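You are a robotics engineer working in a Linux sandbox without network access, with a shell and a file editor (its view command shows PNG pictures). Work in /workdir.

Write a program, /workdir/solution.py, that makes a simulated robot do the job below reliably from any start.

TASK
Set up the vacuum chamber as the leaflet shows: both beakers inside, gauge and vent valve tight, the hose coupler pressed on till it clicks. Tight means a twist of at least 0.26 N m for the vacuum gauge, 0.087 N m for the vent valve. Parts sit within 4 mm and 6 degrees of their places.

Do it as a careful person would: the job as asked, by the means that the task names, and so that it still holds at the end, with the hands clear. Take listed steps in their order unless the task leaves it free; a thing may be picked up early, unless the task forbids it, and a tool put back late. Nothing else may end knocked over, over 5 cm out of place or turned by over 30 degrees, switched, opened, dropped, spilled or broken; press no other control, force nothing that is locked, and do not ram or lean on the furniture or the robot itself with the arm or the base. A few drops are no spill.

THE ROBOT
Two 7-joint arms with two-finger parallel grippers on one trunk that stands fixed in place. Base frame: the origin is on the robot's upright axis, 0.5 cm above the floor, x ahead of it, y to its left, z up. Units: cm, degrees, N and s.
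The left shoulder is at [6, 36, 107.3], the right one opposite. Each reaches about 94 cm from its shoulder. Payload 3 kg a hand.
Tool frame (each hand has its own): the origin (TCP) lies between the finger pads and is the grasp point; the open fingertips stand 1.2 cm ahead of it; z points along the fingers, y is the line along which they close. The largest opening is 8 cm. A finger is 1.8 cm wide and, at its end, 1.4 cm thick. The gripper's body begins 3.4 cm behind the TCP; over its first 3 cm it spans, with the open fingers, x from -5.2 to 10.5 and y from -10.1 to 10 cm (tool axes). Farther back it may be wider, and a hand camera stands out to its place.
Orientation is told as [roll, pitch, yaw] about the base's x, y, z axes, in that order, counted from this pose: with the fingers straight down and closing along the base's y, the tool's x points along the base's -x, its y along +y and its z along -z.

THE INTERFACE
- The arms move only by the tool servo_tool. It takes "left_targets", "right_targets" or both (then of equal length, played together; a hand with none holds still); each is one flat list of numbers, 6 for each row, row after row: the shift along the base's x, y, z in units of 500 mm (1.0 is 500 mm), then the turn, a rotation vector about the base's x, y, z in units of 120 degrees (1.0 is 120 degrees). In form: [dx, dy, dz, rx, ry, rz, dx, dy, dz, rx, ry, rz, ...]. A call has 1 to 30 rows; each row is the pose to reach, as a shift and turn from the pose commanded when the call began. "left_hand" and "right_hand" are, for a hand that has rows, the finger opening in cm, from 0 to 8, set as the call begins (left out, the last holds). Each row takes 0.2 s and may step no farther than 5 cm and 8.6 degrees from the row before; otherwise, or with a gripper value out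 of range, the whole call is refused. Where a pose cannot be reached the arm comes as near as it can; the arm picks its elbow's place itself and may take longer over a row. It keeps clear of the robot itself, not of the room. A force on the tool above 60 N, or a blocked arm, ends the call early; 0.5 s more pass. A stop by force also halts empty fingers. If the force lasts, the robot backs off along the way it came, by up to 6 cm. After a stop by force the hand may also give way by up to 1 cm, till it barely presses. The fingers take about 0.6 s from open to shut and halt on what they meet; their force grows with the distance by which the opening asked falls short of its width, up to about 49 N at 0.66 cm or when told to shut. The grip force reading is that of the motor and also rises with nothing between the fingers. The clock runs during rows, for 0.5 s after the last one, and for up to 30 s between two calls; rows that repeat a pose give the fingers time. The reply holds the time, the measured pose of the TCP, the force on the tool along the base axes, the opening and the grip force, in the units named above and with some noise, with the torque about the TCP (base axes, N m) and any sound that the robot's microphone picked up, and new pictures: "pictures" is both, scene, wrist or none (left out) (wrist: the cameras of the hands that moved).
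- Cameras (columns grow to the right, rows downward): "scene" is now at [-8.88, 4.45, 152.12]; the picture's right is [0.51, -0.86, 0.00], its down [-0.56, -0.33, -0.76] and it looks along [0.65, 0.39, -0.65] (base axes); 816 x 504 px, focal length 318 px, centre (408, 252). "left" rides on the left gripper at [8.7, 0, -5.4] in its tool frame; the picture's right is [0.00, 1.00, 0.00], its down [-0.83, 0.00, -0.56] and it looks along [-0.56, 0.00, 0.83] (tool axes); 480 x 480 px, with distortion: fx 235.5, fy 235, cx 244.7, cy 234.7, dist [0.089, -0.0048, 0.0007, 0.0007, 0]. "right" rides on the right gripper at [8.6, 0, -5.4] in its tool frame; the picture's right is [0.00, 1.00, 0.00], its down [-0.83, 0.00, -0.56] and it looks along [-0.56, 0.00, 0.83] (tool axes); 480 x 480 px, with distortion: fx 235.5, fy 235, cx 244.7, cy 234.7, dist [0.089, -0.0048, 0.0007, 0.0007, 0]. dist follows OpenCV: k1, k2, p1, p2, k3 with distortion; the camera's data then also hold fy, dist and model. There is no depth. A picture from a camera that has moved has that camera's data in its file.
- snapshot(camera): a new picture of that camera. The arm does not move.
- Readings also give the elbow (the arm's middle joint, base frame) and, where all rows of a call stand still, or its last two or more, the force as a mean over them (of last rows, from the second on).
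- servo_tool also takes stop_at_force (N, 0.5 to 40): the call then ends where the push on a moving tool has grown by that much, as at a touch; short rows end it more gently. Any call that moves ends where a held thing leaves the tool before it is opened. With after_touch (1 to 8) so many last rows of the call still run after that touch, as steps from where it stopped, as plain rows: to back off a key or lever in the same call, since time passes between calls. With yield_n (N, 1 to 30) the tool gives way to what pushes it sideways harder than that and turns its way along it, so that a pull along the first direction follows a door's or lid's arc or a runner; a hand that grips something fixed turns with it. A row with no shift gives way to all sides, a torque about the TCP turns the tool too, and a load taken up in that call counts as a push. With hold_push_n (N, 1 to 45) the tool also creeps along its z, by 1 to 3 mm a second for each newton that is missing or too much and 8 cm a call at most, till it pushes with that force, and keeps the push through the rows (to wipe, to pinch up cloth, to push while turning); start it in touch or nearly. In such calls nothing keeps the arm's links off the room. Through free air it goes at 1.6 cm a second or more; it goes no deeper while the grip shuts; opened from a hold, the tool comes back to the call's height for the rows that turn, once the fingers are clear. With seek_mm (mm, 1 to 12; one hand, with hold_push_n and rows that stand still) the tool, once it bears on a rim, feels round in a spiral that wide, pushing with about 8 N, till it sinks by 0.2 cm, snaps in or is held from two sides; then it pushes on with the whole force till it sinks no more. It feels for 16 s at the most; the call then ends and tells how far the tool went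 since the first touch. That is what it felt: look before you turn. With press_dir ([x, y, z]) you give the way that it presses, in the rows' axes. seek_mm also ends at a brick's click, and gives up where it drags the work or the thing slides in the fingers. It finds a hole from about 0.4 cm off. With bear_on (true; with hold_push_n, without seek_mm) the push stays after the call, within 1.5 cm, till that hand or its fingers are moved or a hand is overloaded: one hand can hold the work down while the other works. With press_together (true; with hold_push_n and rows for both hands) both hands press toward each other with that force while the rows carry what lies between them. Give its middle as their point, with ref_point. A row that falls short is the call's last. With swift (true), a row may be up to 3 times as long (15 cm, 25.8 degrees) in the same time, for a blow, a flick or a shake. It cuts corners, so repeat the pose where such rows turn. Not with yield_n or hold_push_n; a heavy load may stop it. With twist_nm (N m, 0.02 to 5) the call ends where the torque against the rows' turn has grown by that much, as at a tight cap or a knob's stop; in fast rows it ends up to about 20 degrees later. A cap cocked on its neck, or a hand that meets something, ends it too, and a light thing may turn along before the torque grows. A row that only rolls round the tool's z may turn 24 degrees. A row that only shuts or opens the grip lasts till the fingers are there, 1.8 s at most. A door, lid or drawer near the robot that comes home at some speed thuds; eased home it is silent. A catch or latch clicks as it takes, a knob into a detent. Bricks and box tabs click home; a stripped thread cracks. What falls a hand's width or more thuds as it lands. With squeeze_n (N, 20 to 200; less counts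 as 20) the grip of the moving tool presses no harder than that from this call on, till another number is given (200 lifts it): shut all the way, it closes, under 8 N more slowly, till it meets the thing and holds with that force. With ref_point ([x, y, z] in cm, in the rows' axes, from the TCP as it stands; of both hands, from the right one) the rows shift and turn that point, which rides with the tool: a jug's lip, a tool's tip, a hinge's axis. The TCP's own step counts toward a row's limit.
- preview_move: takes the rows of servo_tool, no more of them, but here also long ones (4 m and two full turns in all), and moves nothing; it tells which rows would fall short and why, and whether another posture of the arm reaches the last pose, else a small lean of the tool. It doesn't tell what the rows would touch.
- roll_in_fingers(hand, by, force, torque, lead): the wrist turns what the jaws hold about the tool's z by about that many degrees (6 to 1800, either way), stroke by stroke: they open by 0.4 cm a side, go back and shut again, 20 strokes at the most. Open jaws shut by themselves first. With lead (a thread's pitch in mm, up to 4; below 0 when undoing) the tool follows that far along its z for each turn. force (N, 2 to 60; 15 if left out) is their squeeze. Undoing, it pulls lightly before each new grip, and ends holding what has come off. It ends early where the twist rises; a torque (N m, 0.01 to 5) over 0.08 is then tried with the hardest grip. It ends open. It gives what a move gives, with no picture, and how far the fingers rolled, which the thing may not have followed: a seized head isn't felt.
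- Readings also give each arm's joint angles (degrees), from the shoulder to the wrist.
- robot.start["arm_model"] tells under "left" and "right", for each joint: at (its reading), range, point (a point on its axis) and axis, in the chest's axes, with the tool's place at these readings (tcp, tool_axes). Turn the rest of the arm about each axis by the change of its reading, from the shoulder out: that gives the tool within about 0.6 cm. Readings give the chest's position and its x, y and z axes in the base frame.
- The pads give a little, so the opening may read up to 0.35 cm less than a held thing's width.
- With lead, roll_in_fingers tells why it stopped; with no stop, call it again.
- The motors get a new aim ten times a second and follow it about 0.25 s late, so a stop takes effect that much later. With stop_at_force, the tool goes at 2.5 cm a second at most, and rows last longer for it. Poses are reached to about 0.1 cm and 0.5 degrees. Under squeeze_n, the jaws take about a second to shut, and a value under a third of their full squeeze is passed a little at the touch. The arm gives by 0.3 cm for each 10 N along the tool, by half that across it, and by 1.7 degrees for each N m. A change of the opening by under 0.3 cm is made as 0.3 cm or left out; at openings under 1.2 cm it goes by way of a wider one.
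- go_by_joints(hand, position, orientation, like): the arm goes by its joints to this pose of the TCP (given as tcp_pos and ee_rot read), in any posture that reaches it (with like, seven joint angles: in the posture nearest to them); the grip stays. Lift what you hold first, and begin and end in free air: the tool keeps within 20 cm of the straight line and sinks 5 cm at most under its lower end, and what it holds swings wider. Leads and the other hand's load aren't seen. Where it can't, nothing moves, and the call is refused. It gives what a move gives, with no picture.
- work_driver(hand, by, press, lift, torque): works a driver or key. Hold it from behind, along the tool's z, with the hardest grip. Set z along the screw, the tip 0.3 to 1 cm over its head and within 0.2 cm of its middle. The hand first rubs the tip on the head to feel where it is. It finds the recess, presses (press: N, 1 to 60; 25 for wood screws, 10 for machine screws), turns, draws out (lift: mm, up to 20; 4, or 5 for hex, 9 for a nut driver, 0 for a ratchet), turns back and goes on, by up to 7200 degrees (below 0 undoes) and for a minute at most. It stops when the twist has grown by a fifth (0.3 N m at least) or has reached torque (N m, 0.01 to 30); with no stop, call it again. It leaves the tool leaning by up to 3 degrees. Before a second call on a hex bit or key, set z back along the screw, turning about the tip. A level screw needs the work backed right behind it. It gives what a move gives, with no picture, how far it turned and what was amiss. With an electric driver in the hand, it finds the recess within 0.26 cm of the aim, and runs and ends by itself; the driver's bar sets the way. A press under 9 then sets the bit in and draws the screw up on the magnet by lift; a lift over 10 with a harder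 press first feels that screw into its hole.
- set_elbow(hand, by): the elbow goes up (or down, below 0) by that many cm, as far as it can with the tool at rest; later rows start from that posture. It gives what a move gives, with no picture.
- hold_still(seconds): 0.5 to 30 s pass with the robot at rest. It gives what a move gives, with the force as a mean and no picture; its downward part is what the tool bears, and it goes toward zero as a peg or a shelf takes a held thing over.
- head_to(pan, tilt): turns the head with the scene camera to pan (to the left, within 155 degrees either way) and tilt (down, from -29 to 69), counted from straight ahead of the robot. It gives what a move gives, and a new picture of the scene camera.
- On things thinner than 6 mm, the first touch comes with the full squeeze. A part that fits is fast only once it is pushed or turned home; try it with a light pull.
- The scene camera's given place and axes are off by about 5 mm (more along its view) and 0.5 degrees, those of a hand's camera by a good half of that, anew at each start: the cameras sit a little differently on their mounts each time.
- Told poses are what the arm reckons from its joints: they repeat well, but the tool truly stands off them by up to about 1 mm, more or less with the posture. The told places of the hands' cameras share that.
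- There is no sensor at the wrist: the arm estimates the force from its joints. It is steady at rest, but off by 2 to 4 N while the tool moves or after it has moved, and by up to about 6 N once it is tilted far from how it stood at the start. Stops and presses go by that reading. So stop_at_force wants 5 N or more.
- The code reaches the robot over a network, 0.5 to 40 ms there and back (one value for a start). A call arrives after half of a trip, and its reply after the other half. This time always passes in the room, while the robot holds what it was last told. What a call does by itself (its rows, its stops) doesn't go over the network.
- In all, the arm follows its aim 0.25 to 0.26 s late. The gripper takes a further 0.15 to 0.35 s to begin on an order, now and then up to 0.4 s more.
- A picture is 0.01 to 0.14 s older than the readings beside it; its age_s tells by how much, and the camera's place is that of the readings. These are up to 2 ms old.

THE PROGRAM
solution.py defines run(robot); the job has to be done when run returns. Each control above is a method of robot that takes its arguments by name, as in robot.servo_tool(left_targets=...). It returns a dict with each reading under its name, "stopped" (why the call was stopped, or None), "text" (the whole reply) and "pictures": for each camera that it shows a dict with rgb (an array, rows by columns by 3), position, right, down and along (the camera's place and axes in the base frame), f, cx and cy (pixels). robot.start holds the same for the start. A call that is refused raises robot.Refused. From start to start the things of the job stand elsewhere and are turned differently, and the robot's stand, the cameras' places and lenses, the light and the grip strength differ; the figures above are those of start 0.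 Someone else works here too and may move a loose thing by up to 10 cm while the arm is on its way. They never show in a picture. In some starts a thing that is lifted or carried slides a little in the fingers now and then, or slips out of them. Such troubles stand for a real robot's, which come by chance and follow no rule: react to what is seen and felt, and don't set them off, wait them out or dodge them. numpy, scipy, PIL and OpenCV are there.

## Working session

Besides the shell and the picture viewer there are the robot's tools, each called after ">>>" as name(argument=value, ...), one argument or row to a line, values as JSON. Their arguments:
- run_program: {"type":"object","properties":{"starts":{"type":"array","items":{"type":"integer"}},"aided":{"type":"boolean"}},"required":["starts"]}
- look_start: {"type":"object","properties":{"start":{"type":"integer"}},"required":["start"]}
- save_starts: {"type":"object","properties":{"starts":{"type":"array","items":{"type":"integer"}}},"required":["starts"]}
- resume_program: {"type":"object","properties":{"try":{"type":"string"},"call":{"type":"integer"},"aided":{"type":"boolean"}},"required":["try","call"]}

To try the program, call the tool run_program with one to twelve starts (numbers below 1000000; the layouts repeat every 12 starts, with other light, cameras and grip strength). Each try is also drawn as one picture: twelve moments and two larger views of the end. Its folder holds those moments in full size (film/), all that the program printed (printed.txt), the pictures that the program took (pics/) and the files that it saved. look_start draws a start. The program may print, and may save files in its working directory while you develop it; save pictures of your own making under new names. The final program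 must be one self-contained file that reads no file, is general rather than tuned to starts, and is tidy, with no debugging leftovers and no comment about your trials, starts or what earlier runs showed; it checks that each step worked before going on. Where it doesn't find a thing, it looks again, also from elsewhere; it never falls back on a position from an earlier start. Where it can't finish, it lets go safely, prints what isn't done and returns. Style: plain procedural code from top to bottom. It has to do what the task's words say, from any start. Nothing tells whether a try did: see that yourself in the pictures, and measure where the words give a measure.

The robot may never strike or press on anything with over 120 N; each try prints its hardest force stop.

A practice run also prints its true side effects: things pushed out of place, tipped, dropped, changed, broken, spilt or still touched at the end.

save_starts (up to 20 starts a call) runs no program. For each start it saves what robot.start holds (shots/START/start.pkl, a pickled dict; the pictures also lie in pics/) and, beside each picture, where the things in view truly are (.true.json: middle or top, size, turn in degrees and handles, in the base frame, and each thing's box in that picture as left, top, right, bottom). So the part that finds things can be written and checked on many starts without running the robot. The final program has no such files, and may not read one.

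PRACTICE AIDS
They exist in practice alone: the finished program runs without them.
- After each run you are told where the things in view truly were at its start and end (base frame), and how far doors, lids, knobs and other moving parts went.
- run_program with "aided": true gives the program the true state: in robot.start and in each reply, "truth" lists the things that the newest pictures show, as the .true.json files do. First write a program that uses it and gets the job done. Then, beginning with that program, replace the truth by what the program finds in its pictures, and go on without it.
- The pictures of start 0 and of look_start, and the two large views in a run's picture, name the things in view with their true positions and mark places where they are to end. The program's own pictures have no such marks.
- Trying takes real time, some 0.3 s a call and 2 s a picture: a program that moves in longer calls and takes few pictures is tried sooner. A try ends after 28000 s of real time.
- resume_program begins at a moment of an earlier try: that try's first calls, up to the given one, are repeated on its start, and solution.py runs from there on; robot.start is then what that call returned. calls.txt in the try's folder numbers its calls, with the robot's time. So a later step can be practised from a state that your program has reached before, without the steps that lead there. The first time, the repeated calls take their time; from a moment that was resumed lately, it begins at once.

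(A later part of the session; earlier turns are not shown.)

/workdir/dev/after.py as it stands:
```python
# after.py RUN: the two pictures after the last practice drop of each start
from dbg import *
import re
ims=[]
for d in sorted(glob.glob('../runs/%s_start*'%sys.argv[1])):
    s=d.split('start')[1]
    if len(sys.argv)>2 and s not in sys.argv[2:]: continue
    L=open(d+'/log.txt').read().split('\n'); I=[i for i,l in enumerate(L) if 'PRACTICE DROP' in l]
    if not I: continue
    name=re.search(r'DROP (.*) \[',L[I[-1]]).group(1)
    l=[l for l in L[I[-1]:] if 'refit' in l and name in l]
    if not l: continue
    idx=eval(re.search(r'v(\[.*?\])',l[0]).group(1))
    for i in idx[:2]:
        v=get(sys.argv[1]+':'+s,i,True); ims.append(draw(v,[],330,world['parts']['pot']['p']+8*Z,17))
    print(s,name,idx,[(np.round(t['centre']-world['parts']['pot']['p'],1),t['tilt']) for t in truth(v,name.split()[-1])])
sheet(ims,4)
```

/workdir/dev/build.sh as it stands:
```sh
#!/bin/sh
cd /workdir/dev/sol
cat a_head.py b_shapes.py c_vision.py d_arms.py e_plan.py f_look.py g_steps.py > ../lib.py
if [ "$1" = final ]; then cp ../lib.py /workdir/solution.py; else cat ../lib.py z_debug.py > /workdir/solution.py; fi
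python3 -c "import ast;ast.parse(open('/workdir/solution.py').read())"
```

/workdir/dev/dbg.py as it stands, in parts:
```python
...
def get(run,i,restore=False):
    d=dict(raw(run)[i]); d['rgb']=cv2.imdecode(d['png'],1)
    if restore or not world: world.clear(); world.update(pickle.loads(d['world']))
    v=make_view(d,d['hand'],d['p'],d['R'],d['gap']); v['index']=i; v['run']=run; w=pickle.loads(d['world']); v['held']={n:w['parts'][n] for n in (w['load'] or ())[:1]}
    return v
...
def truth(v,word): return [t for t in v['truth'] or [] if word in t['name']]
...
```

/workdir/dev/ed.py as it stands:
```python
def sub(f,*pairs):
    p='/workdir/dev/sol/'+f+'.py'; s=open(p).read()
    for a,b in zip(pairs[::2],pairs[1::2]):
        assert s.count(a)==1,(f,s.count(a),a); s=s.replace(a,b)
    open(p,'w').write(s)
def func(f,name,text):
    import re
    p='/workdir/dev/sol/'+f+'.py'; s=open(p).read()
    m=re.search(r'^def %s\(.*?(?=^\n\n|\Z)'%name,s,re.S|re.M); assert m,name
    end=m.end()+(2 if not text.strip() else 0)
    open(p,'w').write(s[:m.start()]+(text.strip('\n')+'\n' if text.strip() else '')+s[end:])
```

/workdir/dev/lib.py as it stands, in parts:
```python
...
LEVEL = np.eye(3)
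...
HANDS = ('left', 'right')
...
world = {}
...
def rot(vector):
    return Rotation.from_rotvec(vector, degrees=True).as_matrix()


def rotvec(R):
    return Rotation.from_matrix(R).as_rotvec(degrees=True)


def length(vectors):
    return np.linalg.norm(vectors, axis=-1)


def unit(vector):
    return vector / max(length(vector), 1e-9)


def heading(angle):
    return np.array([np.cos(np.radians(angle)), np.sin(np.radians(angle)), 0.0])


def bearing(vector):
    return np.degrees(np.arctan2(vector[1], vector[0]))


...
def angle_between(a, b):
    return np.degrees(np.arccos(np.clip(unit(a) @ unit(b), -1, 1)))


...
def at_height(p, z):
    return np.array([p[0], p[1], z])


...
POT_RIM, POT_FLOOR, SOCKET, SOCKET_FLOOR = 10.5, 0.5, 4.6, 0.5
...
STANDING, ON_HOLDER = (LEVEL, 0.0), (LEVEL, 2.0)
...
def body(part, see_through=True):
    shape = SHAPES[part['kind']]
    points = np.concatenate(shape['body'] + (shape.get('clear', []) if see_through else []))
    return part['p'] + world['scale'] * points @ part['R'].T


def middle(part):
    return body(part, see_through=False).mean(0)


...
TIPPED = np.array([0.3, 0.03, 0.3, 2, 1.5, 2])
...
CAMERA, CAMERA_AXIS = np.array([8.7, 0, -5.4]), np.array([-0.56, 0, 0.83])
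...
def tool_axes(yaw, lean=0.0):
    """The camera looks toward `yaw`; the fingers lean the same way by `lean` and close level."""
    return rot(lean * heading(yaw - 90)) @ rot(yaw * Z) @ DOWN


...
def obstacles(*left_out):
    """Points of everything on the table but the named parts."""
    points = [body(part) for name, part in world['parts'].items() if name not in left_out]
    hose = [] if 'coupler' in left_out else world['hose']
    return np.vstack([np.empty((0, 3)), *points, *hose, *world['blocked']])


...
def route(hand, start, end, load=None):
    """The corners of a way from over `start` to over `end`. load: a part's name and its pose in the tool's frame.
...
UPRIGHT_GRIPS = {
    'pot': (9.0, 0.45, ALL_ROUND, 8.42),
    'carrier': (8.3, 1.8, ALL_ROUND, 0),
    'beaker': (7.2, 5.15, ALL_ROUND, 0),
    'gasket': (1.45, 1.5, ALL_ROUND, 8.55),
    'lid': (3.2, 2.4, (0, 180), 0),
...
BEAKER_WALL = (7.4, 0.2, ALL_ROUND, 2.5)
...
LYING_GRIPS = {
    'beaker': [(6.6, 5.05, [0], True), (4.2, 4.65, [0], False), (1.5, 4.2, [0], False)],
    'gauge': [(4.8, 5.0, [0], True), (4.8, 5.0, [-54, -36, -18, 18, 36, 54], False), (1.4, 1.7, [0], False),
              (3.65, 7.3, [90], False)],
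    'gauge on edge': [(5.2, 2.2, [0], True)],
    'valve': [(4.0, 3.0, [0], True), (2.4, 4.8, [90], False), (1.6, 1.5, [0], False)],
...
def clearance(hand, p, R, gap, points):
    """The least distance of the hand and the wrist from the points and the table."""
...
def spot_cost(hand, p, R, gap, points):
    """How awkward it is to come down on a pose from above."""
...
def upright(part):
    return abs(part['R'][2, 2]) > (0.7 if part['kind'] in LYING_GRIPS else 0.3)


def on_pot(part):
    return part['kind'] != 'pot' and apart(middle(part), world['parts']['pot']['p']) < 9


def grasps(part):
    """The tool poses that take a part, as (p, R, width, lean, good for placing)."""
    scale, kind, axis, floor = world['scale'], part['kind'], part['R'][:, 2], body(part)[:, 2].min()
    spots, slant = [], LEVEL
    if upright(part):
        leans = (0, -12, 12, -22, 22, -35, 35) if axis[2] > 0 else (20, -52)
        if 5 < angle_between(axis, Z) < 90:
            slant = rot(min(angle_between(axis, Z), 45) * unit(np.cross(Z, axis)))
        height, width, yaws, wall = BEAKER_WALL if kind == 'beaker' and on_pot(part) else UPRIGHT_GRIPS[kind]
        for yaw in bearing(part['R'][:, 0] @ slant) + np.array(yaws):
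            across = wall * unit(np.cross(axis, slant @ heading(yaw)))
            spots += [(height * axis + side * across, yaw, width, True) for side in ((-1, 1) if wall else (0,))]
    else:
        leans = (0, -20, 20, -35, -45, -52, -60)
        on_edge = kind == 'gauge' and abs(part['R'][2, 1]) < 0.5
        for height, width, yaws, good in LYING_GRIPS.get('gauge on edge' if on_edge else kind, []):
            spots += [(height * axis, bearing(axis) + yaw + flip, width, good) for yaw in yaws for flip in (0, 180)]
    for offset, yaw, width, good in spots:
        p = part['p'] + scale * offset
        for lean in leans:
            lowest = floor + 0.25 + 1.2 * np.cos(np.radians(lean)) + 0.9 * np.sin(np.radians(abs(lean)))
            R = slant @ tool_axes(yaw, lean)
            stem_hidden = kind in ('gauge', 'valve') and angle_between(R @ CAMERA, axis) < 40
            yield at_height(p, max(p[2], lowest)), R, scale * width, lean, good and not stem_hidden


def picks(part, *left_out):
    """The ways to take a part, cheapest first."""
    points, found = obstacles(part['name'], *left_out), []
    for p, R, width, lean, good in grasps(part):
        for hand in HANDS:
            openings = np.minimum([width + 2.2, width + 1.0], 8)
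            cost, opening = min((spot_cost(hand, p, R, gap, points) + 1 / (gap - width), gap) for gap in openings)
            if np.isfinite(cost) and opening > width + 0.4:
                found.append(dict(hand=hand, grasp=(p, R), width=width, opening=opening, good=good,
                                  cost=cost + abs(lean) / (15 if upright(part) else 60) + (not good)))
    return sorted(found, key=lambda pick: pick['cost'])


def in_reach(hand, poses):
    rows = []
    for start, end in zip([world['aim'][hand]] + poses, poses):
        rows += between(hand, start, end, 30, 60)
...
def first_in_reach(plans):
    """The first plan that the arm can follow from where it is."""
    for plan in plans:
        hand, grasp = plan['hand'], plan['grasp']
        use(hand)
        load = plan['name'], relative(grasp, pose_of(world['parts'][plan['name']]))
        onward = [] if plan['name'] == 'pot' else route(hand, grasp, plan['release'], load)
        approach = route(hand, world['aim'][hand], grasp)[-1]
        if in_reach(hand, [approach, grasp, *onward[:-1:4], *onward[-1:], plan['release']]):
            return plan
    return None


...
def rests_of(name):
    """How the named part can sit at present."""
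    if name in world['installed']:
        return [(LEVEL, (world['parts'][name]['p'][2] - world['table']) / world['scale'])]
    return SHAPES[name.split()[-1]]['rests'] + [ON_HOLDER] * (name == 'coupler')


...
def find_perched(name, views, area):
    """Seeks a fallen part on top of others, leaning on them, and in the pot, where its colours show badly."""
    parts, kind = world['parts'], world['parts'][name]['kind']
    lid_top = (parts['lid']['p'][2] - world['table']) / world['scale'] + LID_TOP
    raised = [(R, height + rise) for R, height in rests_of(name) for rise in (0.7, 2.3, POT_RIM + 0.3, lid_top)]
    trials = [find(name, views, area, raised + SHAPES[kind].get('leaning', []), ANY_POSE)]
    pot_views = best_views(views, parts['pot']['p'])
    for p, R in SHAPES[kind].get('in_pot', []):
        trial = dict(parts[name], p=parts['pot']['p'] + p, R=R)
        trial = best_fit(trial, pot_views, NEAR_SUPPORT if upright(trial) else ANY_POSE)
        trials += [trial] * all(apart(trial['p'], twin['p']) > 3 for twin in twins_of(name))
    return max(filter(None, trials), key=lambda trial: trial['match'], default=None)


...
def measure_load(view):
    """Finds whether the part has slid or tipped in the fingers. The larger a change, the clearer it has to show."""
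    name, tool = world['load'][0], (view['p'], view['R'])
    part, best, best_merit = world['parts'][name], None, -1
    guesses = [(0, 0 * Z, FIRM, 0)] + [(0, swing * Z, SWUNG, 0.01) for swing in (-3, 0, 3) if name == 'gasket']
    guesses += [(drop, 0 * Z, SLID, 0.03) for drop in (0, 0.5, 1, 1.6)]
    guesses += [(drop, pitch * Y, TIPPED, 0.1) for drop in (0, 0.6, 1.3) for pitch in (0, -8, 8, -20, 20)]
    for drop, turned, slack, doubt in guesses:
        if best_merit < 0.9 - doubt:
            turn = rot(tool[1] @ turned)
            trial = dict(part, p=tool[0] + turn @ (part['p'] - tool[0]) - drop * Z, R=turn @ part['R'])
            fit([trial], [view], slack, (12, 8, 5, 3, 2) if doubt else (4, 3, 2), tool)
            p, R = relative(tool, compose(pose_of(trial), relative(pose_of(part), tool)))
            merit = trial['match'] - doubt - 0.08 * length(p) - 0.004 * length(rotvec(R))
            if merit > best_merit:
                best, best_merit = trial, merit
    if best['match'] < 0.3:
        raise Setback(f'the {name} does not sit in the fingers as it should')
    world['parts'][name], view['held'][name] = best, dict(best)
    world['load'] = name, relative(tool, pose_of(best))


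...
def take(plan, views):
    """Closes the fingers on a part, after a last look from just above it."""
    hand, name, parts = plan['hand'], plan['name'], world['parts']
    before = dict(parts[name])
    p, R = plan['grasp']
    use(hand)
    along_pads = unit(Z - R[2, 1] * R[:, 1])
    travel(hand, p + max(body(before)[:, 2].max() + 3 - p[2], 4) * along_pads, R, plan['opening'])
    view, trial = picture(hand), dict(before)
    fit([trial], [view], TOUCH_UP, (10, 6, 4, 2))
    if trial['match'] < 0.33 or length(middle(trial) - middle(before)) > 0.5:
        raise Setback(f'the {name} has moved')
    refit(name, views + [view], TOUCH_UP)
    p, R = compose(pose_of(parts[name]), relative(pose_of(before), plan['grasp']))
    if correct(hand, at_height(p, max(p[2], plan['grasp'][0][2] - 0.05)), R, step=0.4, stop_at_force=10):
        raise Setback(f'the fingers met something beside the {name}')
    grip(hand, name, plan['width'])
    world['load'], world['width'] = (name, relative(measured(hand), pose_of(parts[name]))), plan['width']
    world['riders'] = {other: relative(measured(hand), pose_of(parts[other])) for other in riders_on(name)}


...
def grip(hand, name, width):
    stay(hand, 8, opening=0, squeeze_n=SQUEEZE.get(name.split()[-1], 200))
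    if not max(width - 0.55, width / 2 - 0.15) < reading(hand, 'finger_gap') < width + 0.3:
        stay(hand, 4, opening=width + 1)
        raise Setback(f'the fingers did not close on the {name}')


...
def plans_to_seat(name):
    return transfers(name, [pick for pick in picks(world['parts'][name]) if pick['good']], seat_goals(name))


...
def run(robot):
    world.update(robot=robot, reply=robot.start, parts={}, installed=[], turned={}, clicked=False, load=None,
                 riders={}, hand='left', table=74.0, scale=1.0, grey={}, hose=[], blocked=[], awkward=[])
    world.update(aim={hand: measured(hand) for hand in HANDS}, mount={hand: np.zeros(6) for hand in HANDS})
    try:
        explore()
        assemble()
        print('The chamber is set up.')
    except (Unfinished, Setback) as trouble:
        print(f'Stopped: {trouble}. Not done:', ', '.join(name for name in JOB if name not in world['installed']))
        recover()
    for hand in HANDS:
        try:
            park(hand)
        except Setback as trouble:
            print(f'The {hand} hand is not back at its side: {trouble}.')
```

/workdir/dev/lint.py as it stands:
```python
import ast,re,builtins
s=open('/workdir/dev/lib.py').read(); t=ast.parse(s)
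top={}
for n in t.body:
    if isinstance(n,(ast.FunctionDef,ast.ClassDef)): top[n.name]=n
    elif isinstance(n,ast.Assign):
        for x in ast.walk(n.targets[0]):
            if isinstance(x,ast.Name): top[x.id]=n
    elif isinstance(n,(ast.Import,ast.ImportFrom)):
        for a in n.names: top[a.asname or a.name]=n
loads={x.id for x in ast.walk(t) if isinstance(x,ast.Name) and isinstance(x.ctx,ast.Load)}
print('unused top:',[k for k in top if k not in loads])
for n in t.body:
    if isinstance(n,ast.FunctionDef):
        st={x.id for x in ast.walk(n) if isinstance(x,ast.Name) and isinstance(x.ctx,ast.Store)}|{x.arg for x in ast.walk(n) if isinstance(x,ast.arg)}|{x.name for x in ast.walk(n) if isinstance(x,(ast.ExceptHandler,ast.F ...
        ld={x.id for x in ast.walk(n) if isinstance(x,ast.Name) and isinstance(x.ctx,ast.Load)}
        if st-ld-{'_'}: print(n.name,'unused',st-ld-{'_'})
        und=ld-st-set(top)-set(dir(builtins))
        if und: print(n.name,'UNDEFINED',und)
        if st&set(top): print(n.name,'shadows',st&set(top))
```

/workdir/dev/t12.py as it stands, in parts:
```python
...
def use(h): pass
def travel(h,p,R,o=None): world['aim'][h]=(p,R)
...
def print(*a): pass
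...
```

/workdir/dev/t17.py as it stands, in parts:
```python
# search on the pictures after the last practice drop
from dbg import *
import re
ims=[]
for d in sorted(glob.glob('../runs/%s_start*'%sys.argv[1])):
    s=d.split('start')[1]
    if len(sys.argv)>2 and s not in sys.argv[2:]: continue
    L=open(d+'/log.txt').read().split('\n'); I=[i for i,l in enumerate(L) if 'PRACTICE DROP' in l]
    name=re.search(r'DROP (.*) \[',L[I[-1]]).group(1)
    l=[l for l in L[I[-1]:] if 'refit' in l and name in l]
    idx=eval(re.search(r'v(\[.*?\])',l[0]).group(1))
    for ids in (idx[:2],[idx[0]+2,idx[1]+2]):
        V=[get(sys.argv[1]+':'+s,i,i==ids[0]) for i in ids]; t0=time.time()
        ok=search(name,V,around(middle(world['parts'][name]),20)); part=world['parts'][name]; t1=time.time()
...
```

```bash
cd /workdir/dev; f(){ echo == $1; awk "/PRACTICE DROP $2/{f=1} f" ../runs/031_start$1/log.txt | grep -v "seated\|pot_near\|recover None\|place_part" | tr -s ' ' | sed 's/\[ /[/g; s/ \]/]/g' | cut -c1-175 | head -$3; }; f 97 gasket 11; f 104 gasket 16; python3 after.py 031 97 101 104 107 110 96
```

```text
== 97
 164 447 PRACTICE DROP gasket [9.64 6.76 0.]
 170 459 refit -> False v[48, 49] gasket c[76.68 20.14 74.32] y0 t0.4 m86 | err [2.88 3.54 -6.58] y-71.0 t49
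 170 459 search -> True gasket c[73.71 16.67 80.83] y116 t49.0 m75 | err [-0.09 0.07 -0.07] y-71.0 t49
 174 470 refit -> True v[50, 51] gasket c[73.71 16.68 80.82] y116 t49.0 m83 | err [-0.09 0.08 -0.08] y-71.0 t49
 174 470 first_in_reach -> left gasket w1.5 o3.7 [67.92 18.5 86.88] yaw -93 lean 45 => [58.76 11.17 84.4] yaw -75 lean 4 cost 1.8/2.6 of 12
 175 470 ! ['left hand out of reach, approached as far as the arm can: row 11 (row 11: the arm is stretched; short by 0.4 c'] [70.82, 17.76, 103.56] F [1.6, 1.7, 2.4] Tz -0.28
 175 476 take RAISED a pose was out of reach
 177 478 ! ['left hand out of reach, approached as far as the arm can: row 2 (row 2: the arm is stretched; short by 0.9 cm '] [70.69, 17.87, 104.3] F [0.7, 1.3, 2.7] Tz -0.23
 179 480 ! ['left hand out of reach, approached as far as the arm can: row 2 (row 2: the arm is stretched; short by 0.9 cm '] [70.52, 17.83, 105.05] F [0.0, 1.8, 2.8] Tz -0.22
 181 483 ! ['left hand out of reach, approached as far as the arm can: row 2 (row 2: the arm is stretched; short by 0.9 cm '] [70.31, 17.93, 105.75] F [1.4, 2.2, 3.2] Tz -0.19
 183 486 ! ['left hand out of reach, approached as far as the arm can: row 2 (row 2: the arm is stretched; short by 0.9 cm '] [70.1, 17.92, 106.51] F [2.0, 3.4, 2.2] Tz -0.08
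== 104
 165 424 PRACTICE DROP gasket [-7.49 4.95 0.]
 171 438 refit -> False v[47, 48] gasket c[58.67 27.3 74.16] y0 t0.1 m84 | err [-2.43 1.6 -7.04] y91.0 t54
 171 438 search -> True gasket c[61.17 25.68 81.23] y-123 t53.5 m88 | err [0.07 -0.02 0.03] y91.0 t54
 175 449 refit -> True v[49, 50] gasket c[61.15 25.68 81.21] y-123 t53.5 m88 | err [0.05 -0.02 0.01] y91.0 t54
 176 454 first_in_reach -> right gasket w1.5 o3.7 [60.4 19. 86.55] yaw 191 lean 45 => [60.13 16.14 84.29] yaw 134 lean 8 cost 1.6/2.5 of 12
 180 466 refit -> True v[49, 50, 51] gasket c[61.16 25.67 81.21] y-123 t53.5 m85 | err [0.06 -0.03 0.01] y91.0 t54
 182 473 take -> gap 1.36 hold [0.22 -8.37 2.3] [-67.09 -163.32 12.21]
 186 481 measure_load RAISED the gasket does not sit in the fingers as it should
 186 481 recover gasket
 189 491 ! stopped in row 20 (right hand): the force on the tool changed by as mu [51.46, 7.47, 74.38] F [-2.1, -4.3, 0.0] Tz 0.02
 192 499 ! ['heard: thud, thud, thud'] [57.57, 13.55, 93.21] F [-1.6, -1.2, -0.1] Tz 0.17
 195 510 refit -> False v[53, 54] gasket c[57.51 13.55 73.9] y179 t0.9 m85 | err [5.11 -19.65 73.8] y-101.0 t180
 195 510 search -> False gasket c[57.51 13.55 73.9] y179 t0.9 m85 | err [5.11 -19.65 73.8] y-101.0 t180
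 200 523 search -> False gasket c[57.51 13.55 73.9] y179 t0.9 m85 | err [5.11 -19.65 73.8] y-101.0 t180
 234 612 search -> False gasket c[57.51 13.55 73.9] y179 t0.9 m85 | err [5.11 -19.65 73.8] y-101.0 t180
 268 711 search -> False gasket c[57.51 13.55 73.9] y179 t0.9 m85 | err [5.11 -19.65 73.8] y-101.0 t180
101 carrier [26, 27] [(array([-14.2,  20.3,   3.6]), 130)]
104 gasket [47, 48] [(array([-5. ,  3.5,  7.9]), 54)]
107 gauge [73, 74] [(array([-2.9, -6. , 15.6]), 0)]
110 gauge [76, 77] [(array([-2.9, -3.8, 15.6]), 0)]
96 gauge [62, 63] [(array([26.8, -0.2,  2.1]), 65)]
97 gasket [48, 49] [(array([6.8, 3.2, 7.5]), 49)]
```

View /workdir/pics/m.png

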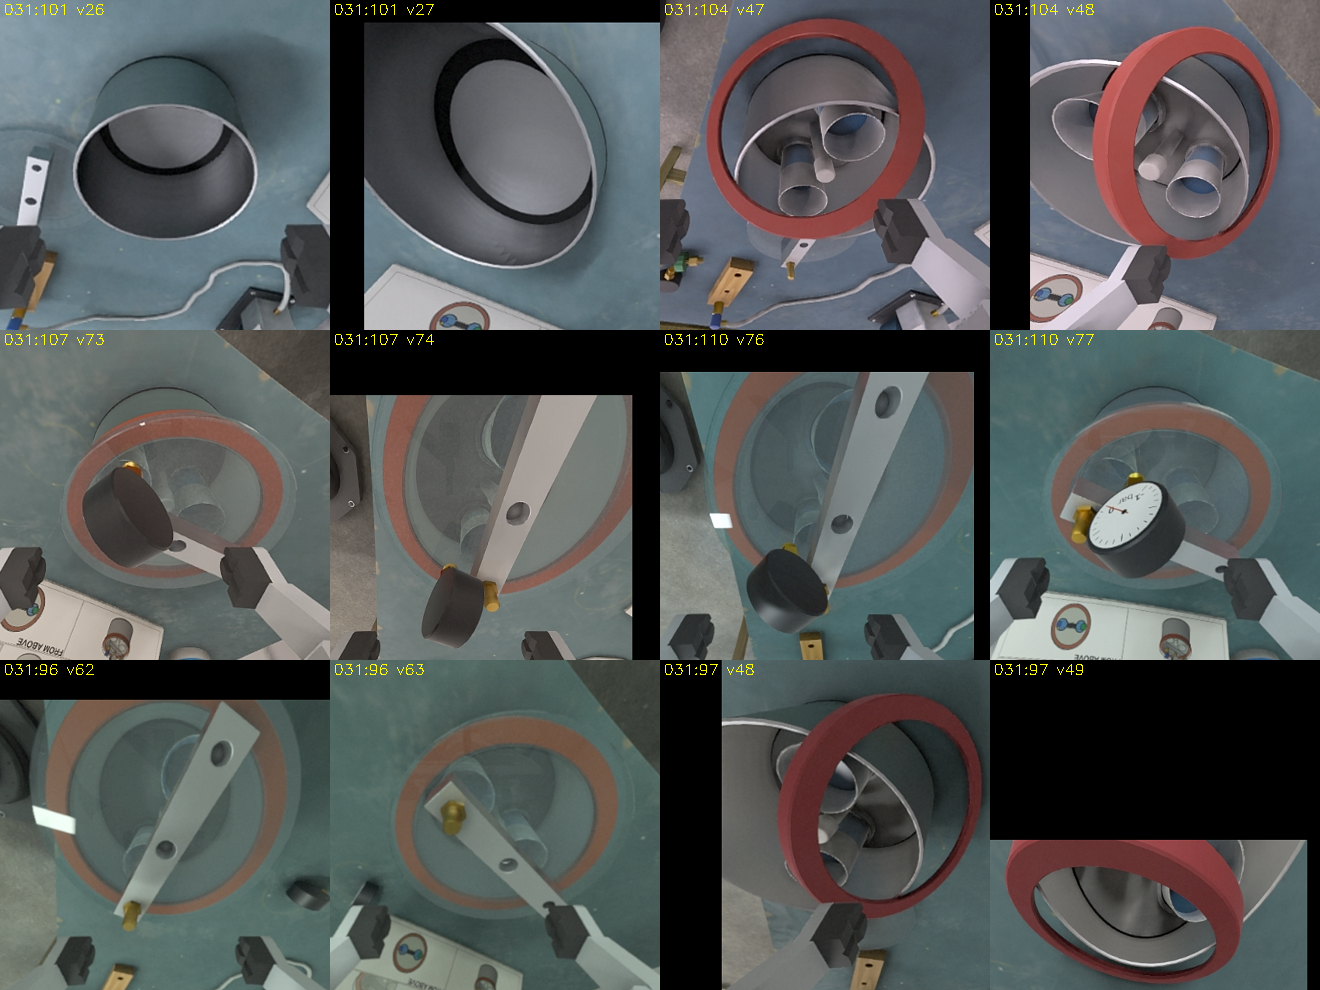

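```bash
cd /workdir/dev; ./lg 031 97 183 200 330 | grep -v seated | head -14; ./tr 031 97 174 186 230; python3 dbg.py 400 031:104/51,52/gasket 031:101/28,29/carrier
```

```text
 183 486 ! ['left hand out of reach, approached as far as the arm can: row 2 (row 2: the arm is stretched; short by 0.9 cm '] [70.1, 17.92, 106.51] F [2.0, 3.4, 2.2] Tz -0.08
 183 487 place_part gasket
 187 497 refit -> True v[52, 53] gasket c[73.71 16.68 80.84] y116 t49.1 m81 | err [-0.09 0.08 -0.06] y-71.0 t49
 187 497 first_in_reach -> left gasket w1.5 o3.7 [67.93 18.49 86.9] yaw -93 lean 45 => [58.76 11.17 84.4] yaw -75 lean 4 cost 1.8/2.6 of 12
 189 504 ! ['left hand out of reach, approached as far as the arm can: row 3 (row 3: the arm is stretched; short by 0.1 cm '] [70.96, 17.76, 103.64] F [-1.1, 0.6, 1.6] Tz -0.2
 189 506 take RAISED a pose was out of reach
 189 506 place_part RAISED a pose was out of reach
 189 506 recover None
 191 508 ! ['left hand out of reach, approached as far as the arm can: row 2 (row 2: the arm is stretched; short by 0.8 cm '] [70.89, 17.78, 104.42] F [0.3, 0.3, 2.1] Tz -0.26
 193 510 ! ['left hand out of reach, approached as far as the arm can: row 2 (row 2: the arm is stretched; short by 0.9 cm '] [70.69, 17.87, 105.14] F [0.1, 0.9, 1.5] Tz -0.19
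 195 513 ! ['left hand out of reach, approached as far as the arm can: row 2 (row 2: the arm is stretched; short by 0.9 cm '] [70.52, 17.86, 105.86] F [1.4, 0.3, 0.3] Tz -0.25
 197 516 ! ['left hand out of reach, approached as far as the arm can: row 2 (row 2: the arm is stretched; short by 0.9 cm '] [70.35, 17.93, 106.53] F [0.3, 0.4, 2.1] Tz -0.16
 197 517 place_part gasket
174 470.0 l n2 {pictures:wrist} p[73.94,16.8,106.74] r[-0.1,0.3,-70.6] F[-1.1,2.3,2.2] T[-0.24,-0.03,-0.11] g7.96  J[1,30,20,77,-10,74,-49]
175 475.7 l n11 {left_hand:3.7} p[70.82,17.76,103.56] r[-36.2,-16.8,-85.0] F[1.6,1.7,2.4] T[-0.02,0.19,-0.28] g3.74  J[0,64,27,26,3,121,-70]
176 477.6 l n5 {left_hand:4.84} p[70.81,17.76,103.57] r[-36.3,-16.7,-85.0] F[1.6,1.7,2.3] T[-0.02,0.2,-0.28] g4.86  J[0,64,27,26,3,121,-70]
177 478.5 l n5  p[70.69,17.87,104.3] r[-36.2,-16.8,-85.0] F[0.7,1.3,2.7] T[-0.05,-0.02,-0.23] g4.86  J[0,64,27,25,3,122,-69]
178 480.4 l n5 {left_hand:5.96} p[70.69,17.87,104.3] r[-36.2,-16.8,-85.0] F[0.6,1.2,2.7] T[-0.04,-0.03,-0.23] g5.95  J[0,64,27,25,3,122,-69]
179 481.4 l n5  p[70.52,17.83,105.05] r[-36.2,-16.8,-85.0] F[0.0,1.8,2.8] T[-0.09,-0.09,-0.22] g5.95  J[0,62,28,27,3,122,-69]
180 483.1 l n5 {left_hand:7.05} p[70.52,17.85,105.04] r[-36.1,-16.5,-84.9] F[0.3,1.6,3.4] T[-0.04,-0.09,-0.18] g7.04  J[0,62,27,27,3,122,-69]
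181 484.0 l n5  p[70.31,17.93,105.75] r[-36.1,-16.5,-84.9] F[1.4,2.2,3.2] T[-0.05,0.05,-0.19] g7.04  J[0,62,28,25,3,123,-68]
182 485.9 l n5 {left_hand:8.0} p[70.31,17.93,105.75] r[-36.1,-16.5,-84.9] F[1.3,2.2,3.2] T[-0.05,0.04,-0.19] g7.96  J[0,62,28,25,3,123,-68]
183 486.8 l n5  p[70.1,17.92,106.51] r[-36.2,-16.4,-84.9] F[2.0,3.4,2.2] T[-0.12,0.17,-0.08] g7.96  J[0,61,29,28,2,122,-68]
184 491.0 l n10 {left_hand:8.0} p[73.91,16.79,106.78] r[0.2,-0.3,-70.6] F[-0.4,1.4,1.3] T[-0.23,0.05,-0.21] g7.96  J[-3,31,26,78,-13,73,-47]
185 491.9 l n2 {pictures:wrist} p[73.89,16.78,106.74] r[0.2,-0.3,-70.6] F[-0.6,1.5,1.3] T[-0.25,0.03,-0.22] g7.96  J[-3,31,26,78,-13,73,-47]
186 495.9 l n17 {left_hand:8.0} p[73.93,16.7,106.73] r[-0.1,0.1,39.8] F[-0.5,1.2,0.1] T[-0.05,0.05,0.02] g7.96  J[9,29,8,77,-4,73,58]
```

View /workdir/pics/m.png

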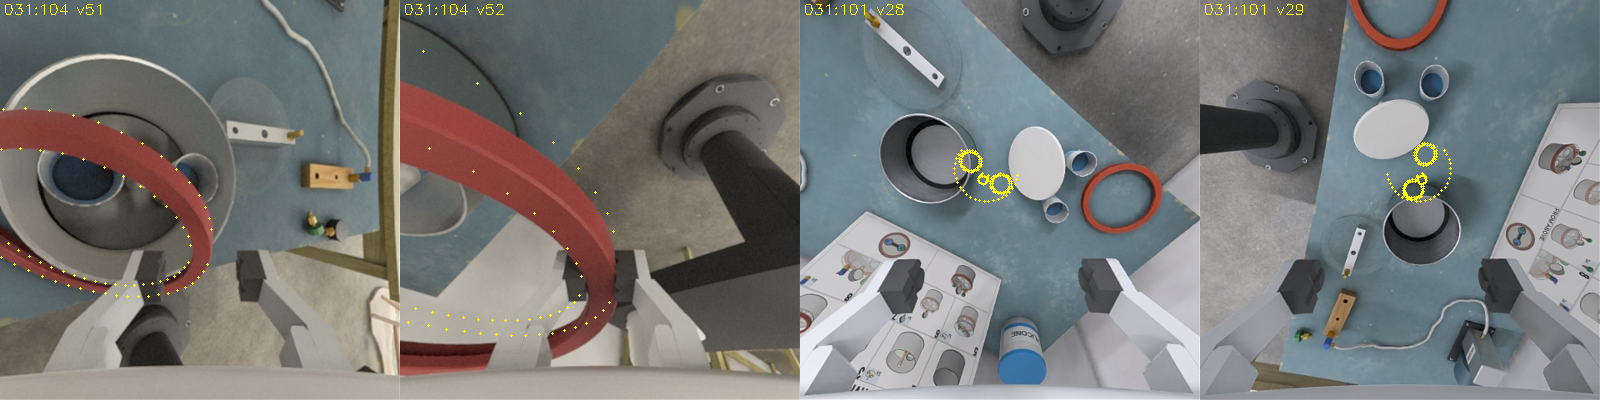

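```bash
cd /workdir/dev; cp -r sol sol_bak31; cat > e13.py <<'E'
from ed import *
func('e_plan','grasps','''
def grasps(part):
    """The tool poses that take a part, as (p, R, width, lean, good for placing)."""
    scale, kind, axis, floor = world['scale'], part['kind'], part['R'][:, 2], body(part)[:, 2].min()
    spots, slant = [], LEVEL
    if upright(part):
        tilts = [(lean, 0) for lean in ((0, -12, 12, -22, 22, -35, 35) if axis[2] > 0 else (20, 40, -52))]
        if 5 < angle_between(axis, Z) < 90:
            slant = rot(min(angle_between(axis, Z), 50) * unit(np.cross(Z, axis)))
        height, width, yaws, wall = BEAKER_WALL if kind == 'beaker' and on_pot(part) else UPRIGHT_GRIPS[kind]
        for yaw in bearing(part['R'][:, 0] @ slant) + np.array(yaws):
            across = wall * unit(np.cross(axis, slant @ heading(yaw)))
            spots += [(height * axis + side * across, yaw, width, True) for side in ((-1, 1) if wall else (0,))]
    else:
        tilts = [(lean, 0) for lean in (0, -20, 20, -35, -45, -52, -60)] + [(0, -18), (0, 18)]
        on_edge = kind == 'gauge' and abs(part['R'][2, 1]) < 0.5
        for height, width, yaws, good in LYING_GRIPS.get('gauge on edge' if on_edge else kind, []):
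            spots += [(height * axis, bearing(axis) + yaw + flip, width, good) for yaw in yaws for flip in (0, 180)]
    for offset, yaw, width, good in spots:
        p = part['p'] + scale * offset
        for lean, roll in tilts:
            R = rot(roll * heading(yaw)) @ tool_axes(yaw, lean)
            lowest = floor + 0.25 + np.abs(R[2]) @ (0.9, width / 2 + 1.5, 1.2)
            blind = kind in ('gauge', 'valve') and angle_between(slant @ R @ CAMERA, axis) < 40
            yield at_height(p, max(p[2], lowest)), slant @ R, scale * width, lean, good and not (blind or roll)
''')
func('e_plan','picks','''
def picks(part, *left_out):
    """The ways to take a part, cheapest first. Those like one that has failed cost more."""
    points, top, found = obstacles(part['name'], *left_out), body(part)[:, 2].max(), []
    for p, R, width, lean, good in grasps(part):
        hover = p + max(top + 3 - p[2], 4) * unit(Z - R[2, 1] * R[:, 1])
        failed = sum(length(p - q) < 2.5 and length(rotvec(R @ Q.T)) < 20 for q, Q in world['failed'])
        extra = abs(lean) / (15 if upright(part) else 60) + 5 * abs(R[2, 1]) + (not good) + 1.5 * failed
        for hand in HANDS:
            openings = np.minimum([width + 2.2, width + 1.0], 8)
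            cost, opening = min((spot_cost(hand, p, R, gap, points) + 1 / (gap - width), gap) for gap in openings)
            if np.isfinite(cost) and opening > width + 0.4:
                found.append(dict(hand=hand, grasp=(p, R), hover=(hover, R), width=width, opening=opening, good=good,
                                  cost=cost + extra))
    return sorted(found, key=lambda pick: pick['cost'])
''')
sub('e_plan',"approach = route(hand, world['aim'][hand], grasp)[-1]","approach = route(hand, world['aim'][hand], plan['hover'])[-1]")
sub('g_steps',"""    p, R = plan['grasp']
    use(hand)
    along_pads = unit(Z - R[2, 1] * R[:, 1])
    travel(hand, p + max(body(before)[:, 2].max() + 3 - p[2], 4) * along_pads, R, plan['opening'])
""","""    world['failed'].append(plan['grasp'])
    use(hand)
    travel(hand, *plan['hover'], plan['opening'])
""","""    grip(hand, name, plan['width'])
""","""    grip(hand, name, plan['width'])
    world['failed'].pop()
""","blocked=[], awkward=[])","blocked=[], awkward=[], failed=[])")
sub('f_look',"""for R, height in rests_of(name) for rise in (0.7, 2.3, POT_RIM + 0.3, lid_top)]
""","""for R, height in rests_of(name) for rise in (0.7, 2.3, POT_RIM + 0.3, lid_top)]
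    raised += [STANDING, (LEVEL, lid_top)] * (kind in ('gauge', 'valve'))
""","""    guesses += [(drop, pitch * Y, TIPPED, 0.1) for drop in (0, 0.6, 1.3) for pitch in (0, -8, 8, -20, 20)]
""","""    guesses += [(drop, pitch * Y, TIPPED, 0.1) for drop in (0, 0.6, 1.3) for pitch in (0, -8, 8, -20, 20)]
    guesses += [(0, roll * X, TIPPED, 0.1) for roll in (-12, -6, 6, 12) if name == 'gasket']
""")
E
python3 e13.py; sed -i "s/world.update(pickle.loads(d\['world'\]))/world.update({'failed':[],**pickle.loads(d['world'])})/" dbg.py; ./build.sh; python3 lint.py; python3 t17.py 031 107 110 96 98;  cat > t18.py <<'E'
from dbg import *
v=get('031:104',52,True); print(truth(v,'gasket'))
try: measure_load(v)
except Exception as e: print(e)
g=world['parts']['gasket']; print(middle(g),angle_between(g['R'][:,2],Z),g['match'])
for run,ids in (('030:104',(58,59)),('030:98',(59,60)),('030:110',(50,51)),('031:97',(50,51))):
    V=[get(run,i,i==ids[0]) for i in ids]
    for p in plans_to_seat('gasket')[:2]:
        q=p['grasp']; print(run,p['hand'],q[0]-world['parts']['gasket']['p'],int(angle_between(q[1][:,2],-Z)),round(q[1][2,1],2),p['opening'],round(p['cost'],1),round(p['total'],1),round(clearance(p['hand'],*q,p['opening'],obstacles('gasket')),1))
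E
python3 t18.py; cat t12.py
```

```text
unused top: ['run']
107 gauge [73, 74] False m0.72 [-2.94 -5.9   4.24] t0 2.9s 0 []
107 gauge [75, 76] True m0.53 [ 1.35 -5.09  2.27] t66 2.8s 0 []
110 gauge [76, 77] False m0.82 [-2.86 -3.57  4.25] t0 2.8s 0 []
110 gauge [78, 79] True m0.67 [ 0.47 -7.15  4.73] t63 2.8s 0 []
96 gauge [62, 63] False m0.79 [ 1.4  -2.79  4.26] t0 2.8s 0 []
96 gauge [64, 65] False m0.79 [ 1.4  -2.79  4.26] t0 2.7s 0 []
98 valve [89, 90] True m0.82 [ 19.64 -11.37   1.64] t179 0.3s 0 []
98 valve [91, 92] True m0.78 [ 19.58 -11.33   1.64] t179 1.7s 0 []
[{'name': 'rim gasket', 'centre': [56.7, 14.1, 91.9], 'size': [18.6, 18.6, 1.6], 'yaw': 55.0, 'tilt': 9, 'foot_top_z': [89.3, 94.5]}]
the gasket does not sit in the fingers as it should
[57.46 13.53 90.98] 0.10736012220715983 0.8590909090909091
030:104 left [-7.35 -1.07  4.49] 50 -0.38 3.7005756560828704 3.3 4.1 0.9
030:104 left [ 7.38 -0.52  4.53] 50 0.39 3.7005756560828704 3.3 4.2 0.9
030:98 left [ 5.81 -3.17  5.6 ] 50 0.53 3.699463426594075 4.1 4.9 0.9
030:98 left [-6.19 -1.81  5.79] 50 -0.55 3.699463426594075 4.1 4.9 0.9
030:110 left [ 6.45 -0.75  5.74] 50 0.54 3.6989437959694165 4.2 5.1 0.8
030:110 left [-5.21 -3.86  5.75] 50 -0.54 3.6989437959694165 4.5 5.3 0.8
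031:97 left [-2.83  8.13  1.03] 36 0.01 2.500003488444918 3.9 4.8 0.6
031:97 left [-2.83  8.13  1.03] 36 -0.01 2.500003488444918 4.0 4.9 0.6
# random landings: can the planner always finish?
exec(open('t9.py').read().split("if __name__")[0])
import multiprocessing as mp
def use(h): pass
def travel(h,p,R,o=None): world['aim'][h]=(p,R)
def move(h,p,**k): world['aim'][h]=(p,world['aim'][h][1]); out.append('PUSH')
def measured(h): return world['aim'][h]
def measure_stack(h): pass
def shift(h,by,**k):
    if 'stop_at_force' in k: land(); out[-1]='SLIDE'
def set_down(p):
    out[-1]='ASIDE '+out[-1]; land(); q=world['parts'][p['name']]
    if -0.5<q['R'][2,2]<-0.1: q['R']=rot(bearing(q['R'][:,2])*Z)@lying(1.5)[0]; q['p']=at_height(q['p'],world['table']+1.5)
def job(s):
    rng=np.random.default_rng(s+int(sys.argv[2])); res=[]
    world.clear(); world.update(copy.deepcopy(W[s])); world.update(installed=[],clicked=False,awkward=[],blocked=[],load=None,aim={}); world['barb'] = bearing(world['parts']['coupler']['R'][:, 1])
    for name in JOB:
        if name in sys.argv[3].split(","):
            kd=world['parts'][name]['kind']
            if kd in POT_REACH: attempts(pot_near,*POT_REACH[kd])
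            keep=copy.deepcopy(world)
            for k in range(int(sys.argv[1])):
                part=world['parts'][name]; rests=SHAPES[part['kind']]['rests']; tree=cKDTree(obstacles(name)[:,:2]); p0=part['p']
                for _ in range(200):
                    i=rng.integers(len(rests)); c=p0+rng.uniform(0,.8)*(world['parts']['pot']['p']-p0)+rng.normal(0,7,3)
                    part['R']=rot(rng.uniform(0,360)*Z)@rests[i][0]; part['p']=at_height(c,world['table']+rests[i][1])
                    if name=='coupler' and abs(wrap(bearing(part['R'][:,1])-world['barb']))>60: continue
                    if tree.query(body(part)[:,:2])[0].min()>0.7 and inside_table(middle(part))>2 and not on_pot(name) and middle(part)[0]<92: break
                m=middle(part); d=apart(m,world['parts']['pot']['p']); a=int(bearing(part['R'][:,2])); out.clear()
                snap=pickle.dumps(world); t0=time.time()
                try:
                    attempts(place_part,name); ok=True
                    if name=='first beaker': world['installed'].append(name); attempts(place_part,'second beaker')
                except Unfinished as e: ok=False; out.append('FAIL %s'%e); open('fails/%d_%s_%d.pkl'%(s%12,name[:5],k),'wb').write(snap)
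                if out: out[-1]+=' k%d %ds'%(k,time.time()-t0)
                res.append((s,name,i,m,d,a,ok,list(out)))
                world.clear(); world.update(copy.deepcopy(keep))
        attempts(place_part,name); world['installed'].append(name)
    return res
_p=print
def print(*a): pass
with mp.Pool(mp.cpu_count()) as P: R=sum(P.map(job,list(W),1),[])
for s,name,i,m,d,a,ok,o in R:
    if not ok or len(o)>5: _p(s%12,name,'rest',i,m[:2],'d%.0f a%d'%(d,a),' | '.join(o if len(o)<6 else o[:3]+['..']+o[-2:]))
for n in sys.argv[3].split(","): _p(n,np.mean([r[6] for r in R if r[1]==n]),np.bincount([len(r[7]) for r in R if r[1]==n]))
```

```bash
cd /workdir/dev; python3 - <<'E'
from ed import *
sub('e_plan',"min(angle_between(axis, Z), 50)","min(angle_between(axis, Z), 55)",
"extra = abs(lean) / (15 if upright(part) else 60) + 5 * abs(R[2, 1]) + (not good) + 1.5 * failed",
"extra = (abs(lean) / 15 if upright(part) else abs(lean) / 60 + 5 * abs(R[2, 1])) + (not good) + 1.5 * failed")
sub('f_look',"""    raised += [STANDING, (LEVEL, lid_top)] * (kind in ('gauge', 'valve'))
""","","""    guesses += [(0, roll * X, TIPPED, 0.1) for roll in (-12, -6, 6, 12) if name == 'gasket']
""","")
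E
./build.sh; python3 t18.py | tail -8; sed -i "s/not on_pot(name)/not on_pot(part)/; s/awkward=\[\],/awkward=[],failed=[],riders={},/" t12.py t9.py; cat t9.py; nproc
```

```text
030:104 left [-2.12 -2.75  7.95] 54 -0.79 3.7005756560828704 1.3 2.2 0.9
030:104 left [ 0.08 -2.8   8.21] 55 -0.82 3.7005756560828704 1.3 2.2 1.0
030:98 left [-6.19 -1.81  5.79] 52 -0.57 3.699463426594075 1.7 2.6 0.6
030:98 left [-4.51 -2.83  6.84] 52 -0.7 3.699463426594075 1.7 2.6 0.6
030:110 left [ 6.46 -0.75  5.73] 53 0.57 3.6989437959694165 2.6 3.5 0.4
030:110 left [ 4.95 -1.98  6.83] 53 0.7 3.6989437959694165 2.7 3.5 0.4
031:97 left [-5.25  2.1   6.58] 48 -0.66 3.700003488444918 2.3 3.2 1.0
031:97 left [-4.83 -0.    7.2 ] 48 -0.73 3.700003488444918 2.4 3.3 1.2
import pickle,time,copy,sys
exec(open('lib.py').read())
np.set_printoptions(precision=0,suppress=True,linewidth=200)
W=pickle.load(open('worlds.pkl','rb')); out=[]
def pl(p):
    f=lambda q:'y%d l%d'%(swing_and_yaw(p['hand'],*q)[1],angle_between(q[1][:,2],-Z))
    return '%s %s %.1f'%(p['name'][:5],p['hand'][0],p['total'])
def first_in_reach(P): return P[0] if P else None
def locate(*a): return []
def check_neighbours(*a): pass
def refit(*a): return True
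def take(plan,v):
    out.append(pl(plan)); world['plan']=plan
def land(*a):
    p=world['plan']; world['parts'][p['name']].update(p=p['goal'][0],R=p['goal'][1]); world['clicked']=True; return True
insert=land
def set_down(p): out[-1]='ASIDE '+out[-1]; land()
def carry(p,b=None): return p['goal']
def shift(*a,**k): land(); out[-1]='SLIDE %s'%world['parts']['pot']['p'][:2]
def let_go(h): pass
press_home=let_go
def recover(): pass
def attempts(step,*a):
    reason='it did not come right'; world['riders']={}
    for _ in range(15):
        try:
            if step(*a): return
        except Setback as e: reason=str(e)
    raise Unfinished(reason)
def dry(job=JOB):
    world['barb'] = bearing(world['parts']['coupler']['R'][:, 1]); out.clear()
    for name in job:
        attempts(place_part,name); world['installed'].append(name)
if __name__=='__main__':
  for s,w in W.items():
    world.clear(); world.update(copy.deepcopy(w)); world.update(installed=[],clicked=False,awkward=[],failed=[],riders={},blocked=[],load=None); t0=time.time()
    try: dry()
    except Unfinished as e: out.append('FAIL %s'%e)
    print(s%12,' | '.join(out),'%.0fs'%(time.time()-t0))
2
```

```bash
cd /workdir/dev; export OMP_NUM_THREADS=1; python3 t9.py | cut -c1-200; (python3 t12.py 10 100 "first beaker,gauge,valve" > t12.out 2>&1 &) ; sleep 200; cat t12.out
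```

```text
0 carri l 1.6 | first l 2.5 | secon l 2.4 | SLIDE [61. 33.] | gaske l 1.4 | lid l 1.1 | gauge l 3.4 | ASIDE valve l 3.8 | valve l 2.0 | coupl r 5.9 19s
1 carri l 7.8 | SLIDE [67. 13.] | first l 2.7 | secon l 2.7 | gaske l 1.4 | lid r 1.9 | ASIDE gauge r 6.0 | gauge l 2.6 | ASIDE valve r 6.5 | valve l 2.2 | coupl r 2.5 19s
2 SLIDE [79.  8.] | carri l 2.2 | SLIDE [67. 11.] | first l 2.7 | secon l 2.4 | gaske l 1.4 | lid r 1.5 | ASIDE gauge r 5.6 | gauge l 2.8 | valve r 4.9 | coupl r 2.5 17s
3 SLIDE [78.  9.] | carri l 1.5 | first l 3.3 | secon l 4.0 | SLIDE [64. 13.] | gaske l 1.6 | lid r 1.1 | ASIDE gauge r 5.5 | gauge r 2.9 | ASIDE valve r 8.0 | valve l 2.0 | coupl r 2.4 16s
4 carri l 2.3 | SLIDE [64. 21.] | first l 2.8 | secon l 3.8 | gaske l 1.4 | lid l 2.5 | ASIDE gauge r 6.4 | gauge r 2.8 | ASIDE valve r 7.6 | valve l 2.0 | coupl r 3.5 17s
5 SLIDE [79.  3.] | carri l 3.4 | SLIDE [65. 11.] | first l 3.5 | secon l 2.7 | gaske l 1.4 | lid r 0.9 | gauge r 2.7 | ASIDE valve r 6.3 | valve l 2.0 | coupl r 2.0 15s
6 ASIDE secon l 3.0 | SLIDE [76.  7.] | carri l 1.2 | first l 6.8 | secon l 3.1 | SLIDE [67. 11.] | gaske l 1.4 | lid l 1.2 | ASIDE gauge r 6.8 | gauge l 2.8 | valve r 4.6 | coupl r 2.3 16s
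7 SLIDE [79.  4.] | carri l 2.6 | SLIDE [66.  9.] | first l 3.1 | secon l 2.7 | gaske l 1.4 | lid r 0.9 | ASIDE gauge r 5.4 | gauge r 3.0 | ASIDE valve r 9.0 | valve l 2.4 | coupl r 2.2 19s
8 carri l 2.4 | SLIDE [66. 22.] | first l 3.0 | ASIDE secon l 4.5 | secon l 2.5 | gaske l 1.4 | lid l 1.8 | ASIDE gauge r 5.1 | gauge r 2.9 | valve l 2.0 | coupl r 4.4 20s
9 SLIDE [76.  0.] | carri l 2.1 | SLIDE [75.  3.] | first l 4.1 | secon r 3.6 | SLIDE [68.  6.] | gaske l 1.4 | lid r 1.2 | ASIDE gauge r 5.0 | gauge l 2.7 | valve r 3.6 | coupl r 2.7 18s
10 carri l 1.7 | first l 2.8 | secon l 2.4 | SLIDE [60. 31.] | gaske l 1.4 | lid l 1.0 | ASIDE gauge l 5.2 | gauge l 2.4 | ASIDE valve r 6.5 | valve l 2.0 | coupl r 4.8 16s
11 SLIDE [77. 14.] | carri l 1.1 | first l 4.3 | secon l 3.8 | SLIDE [65. 20.] | gaske l 1.4 | lid l 1.0 | ASIDE gauge r 5.0 | gauge r 2.8 | ASIDE valve r 5.4 | valve l 2.0 | coupl r 3.7 15s
```

```bash
cd /workdir/dev; while pgrep -f t12.py >/dev/null; do sleep 5; done; cut -c1-200 t12.out
```

```text
Still running in the background as job /tmp/bash_jobs.1000/97535752a9b2 (pid 8621).
```

```bash
cd /workdir/dev; cut -c1-200 t12.out
```

```text
2 valve rest 1 [ 83. -31.] d45 a74 FAIL there is no way to take the valve k2 7s
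2 valve rest 2 [ 80. -27.] d40 a155 FAIL there is no way to take the valve k4 10s
3 first beaker rest 1 [92. 11.] d14 a-17 first l 3.8 | ASIDE lid l 4.2 | SLIDE | .. | ASIDE secon l 4.5 | secon l 2.4 k6 15s
3 first beaker rest 1 [90. 18.] d15 a46 first l 3.8 | FAIL there is no way to take the second beaker k9 23s
6 first beaker rest 1 [75. 20.] d13 a164 first l 2.4 | ASIDE lid r 14.1 | SLIDE | .. | ASIDE secon l 3.6 | secon l 2.4 k0 15s
6 first beaker rest 1 [92. 12.] d16 a-19 first l 2.4 | ASIDE lid r 14.1 | SLIDE | .. | ASIDE secon l 3.0 | secon l 2.3 k8 15s
9 first beaker rest 0 [89.  1.] d14 a0 first l 3.3 | FAIL there is no way to take the second beaker k1 49s
9 first beaker rest 1 [88. 10.] d15 a-124 first l 3.3 | FAIL there is no way to take the second beaker k2 20s
9 first beaker rest 0 [89.  2.] d14 a0 first l 3.3 | FAIL there is no way to take the second beaker k7 53s
9 first beaker rest 1 [90.  5.] d15 a-87 first l 3.3 | FAIL there is no way to take the second beaker k8 23s
10 first beaker rest 1 [90. 56.] d26 a-78 first l 2.3 | FAIL there is no way to take the second beaker k4 17s
11 first beaker rest 1 [75. 27.] d13 a-159 first l 3.8 | ASIDE lid l 7.9 | SLIDE | .. | ASIDE secon l 3.3 | secon l 2.4 k0 18s
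first beaker 0.95 [ 0  0 56 15 37  8  4]
gauge 1.0 [ 0 53 65  2]
valve 0.9833333333333333 [ 0 38 78  4]
```

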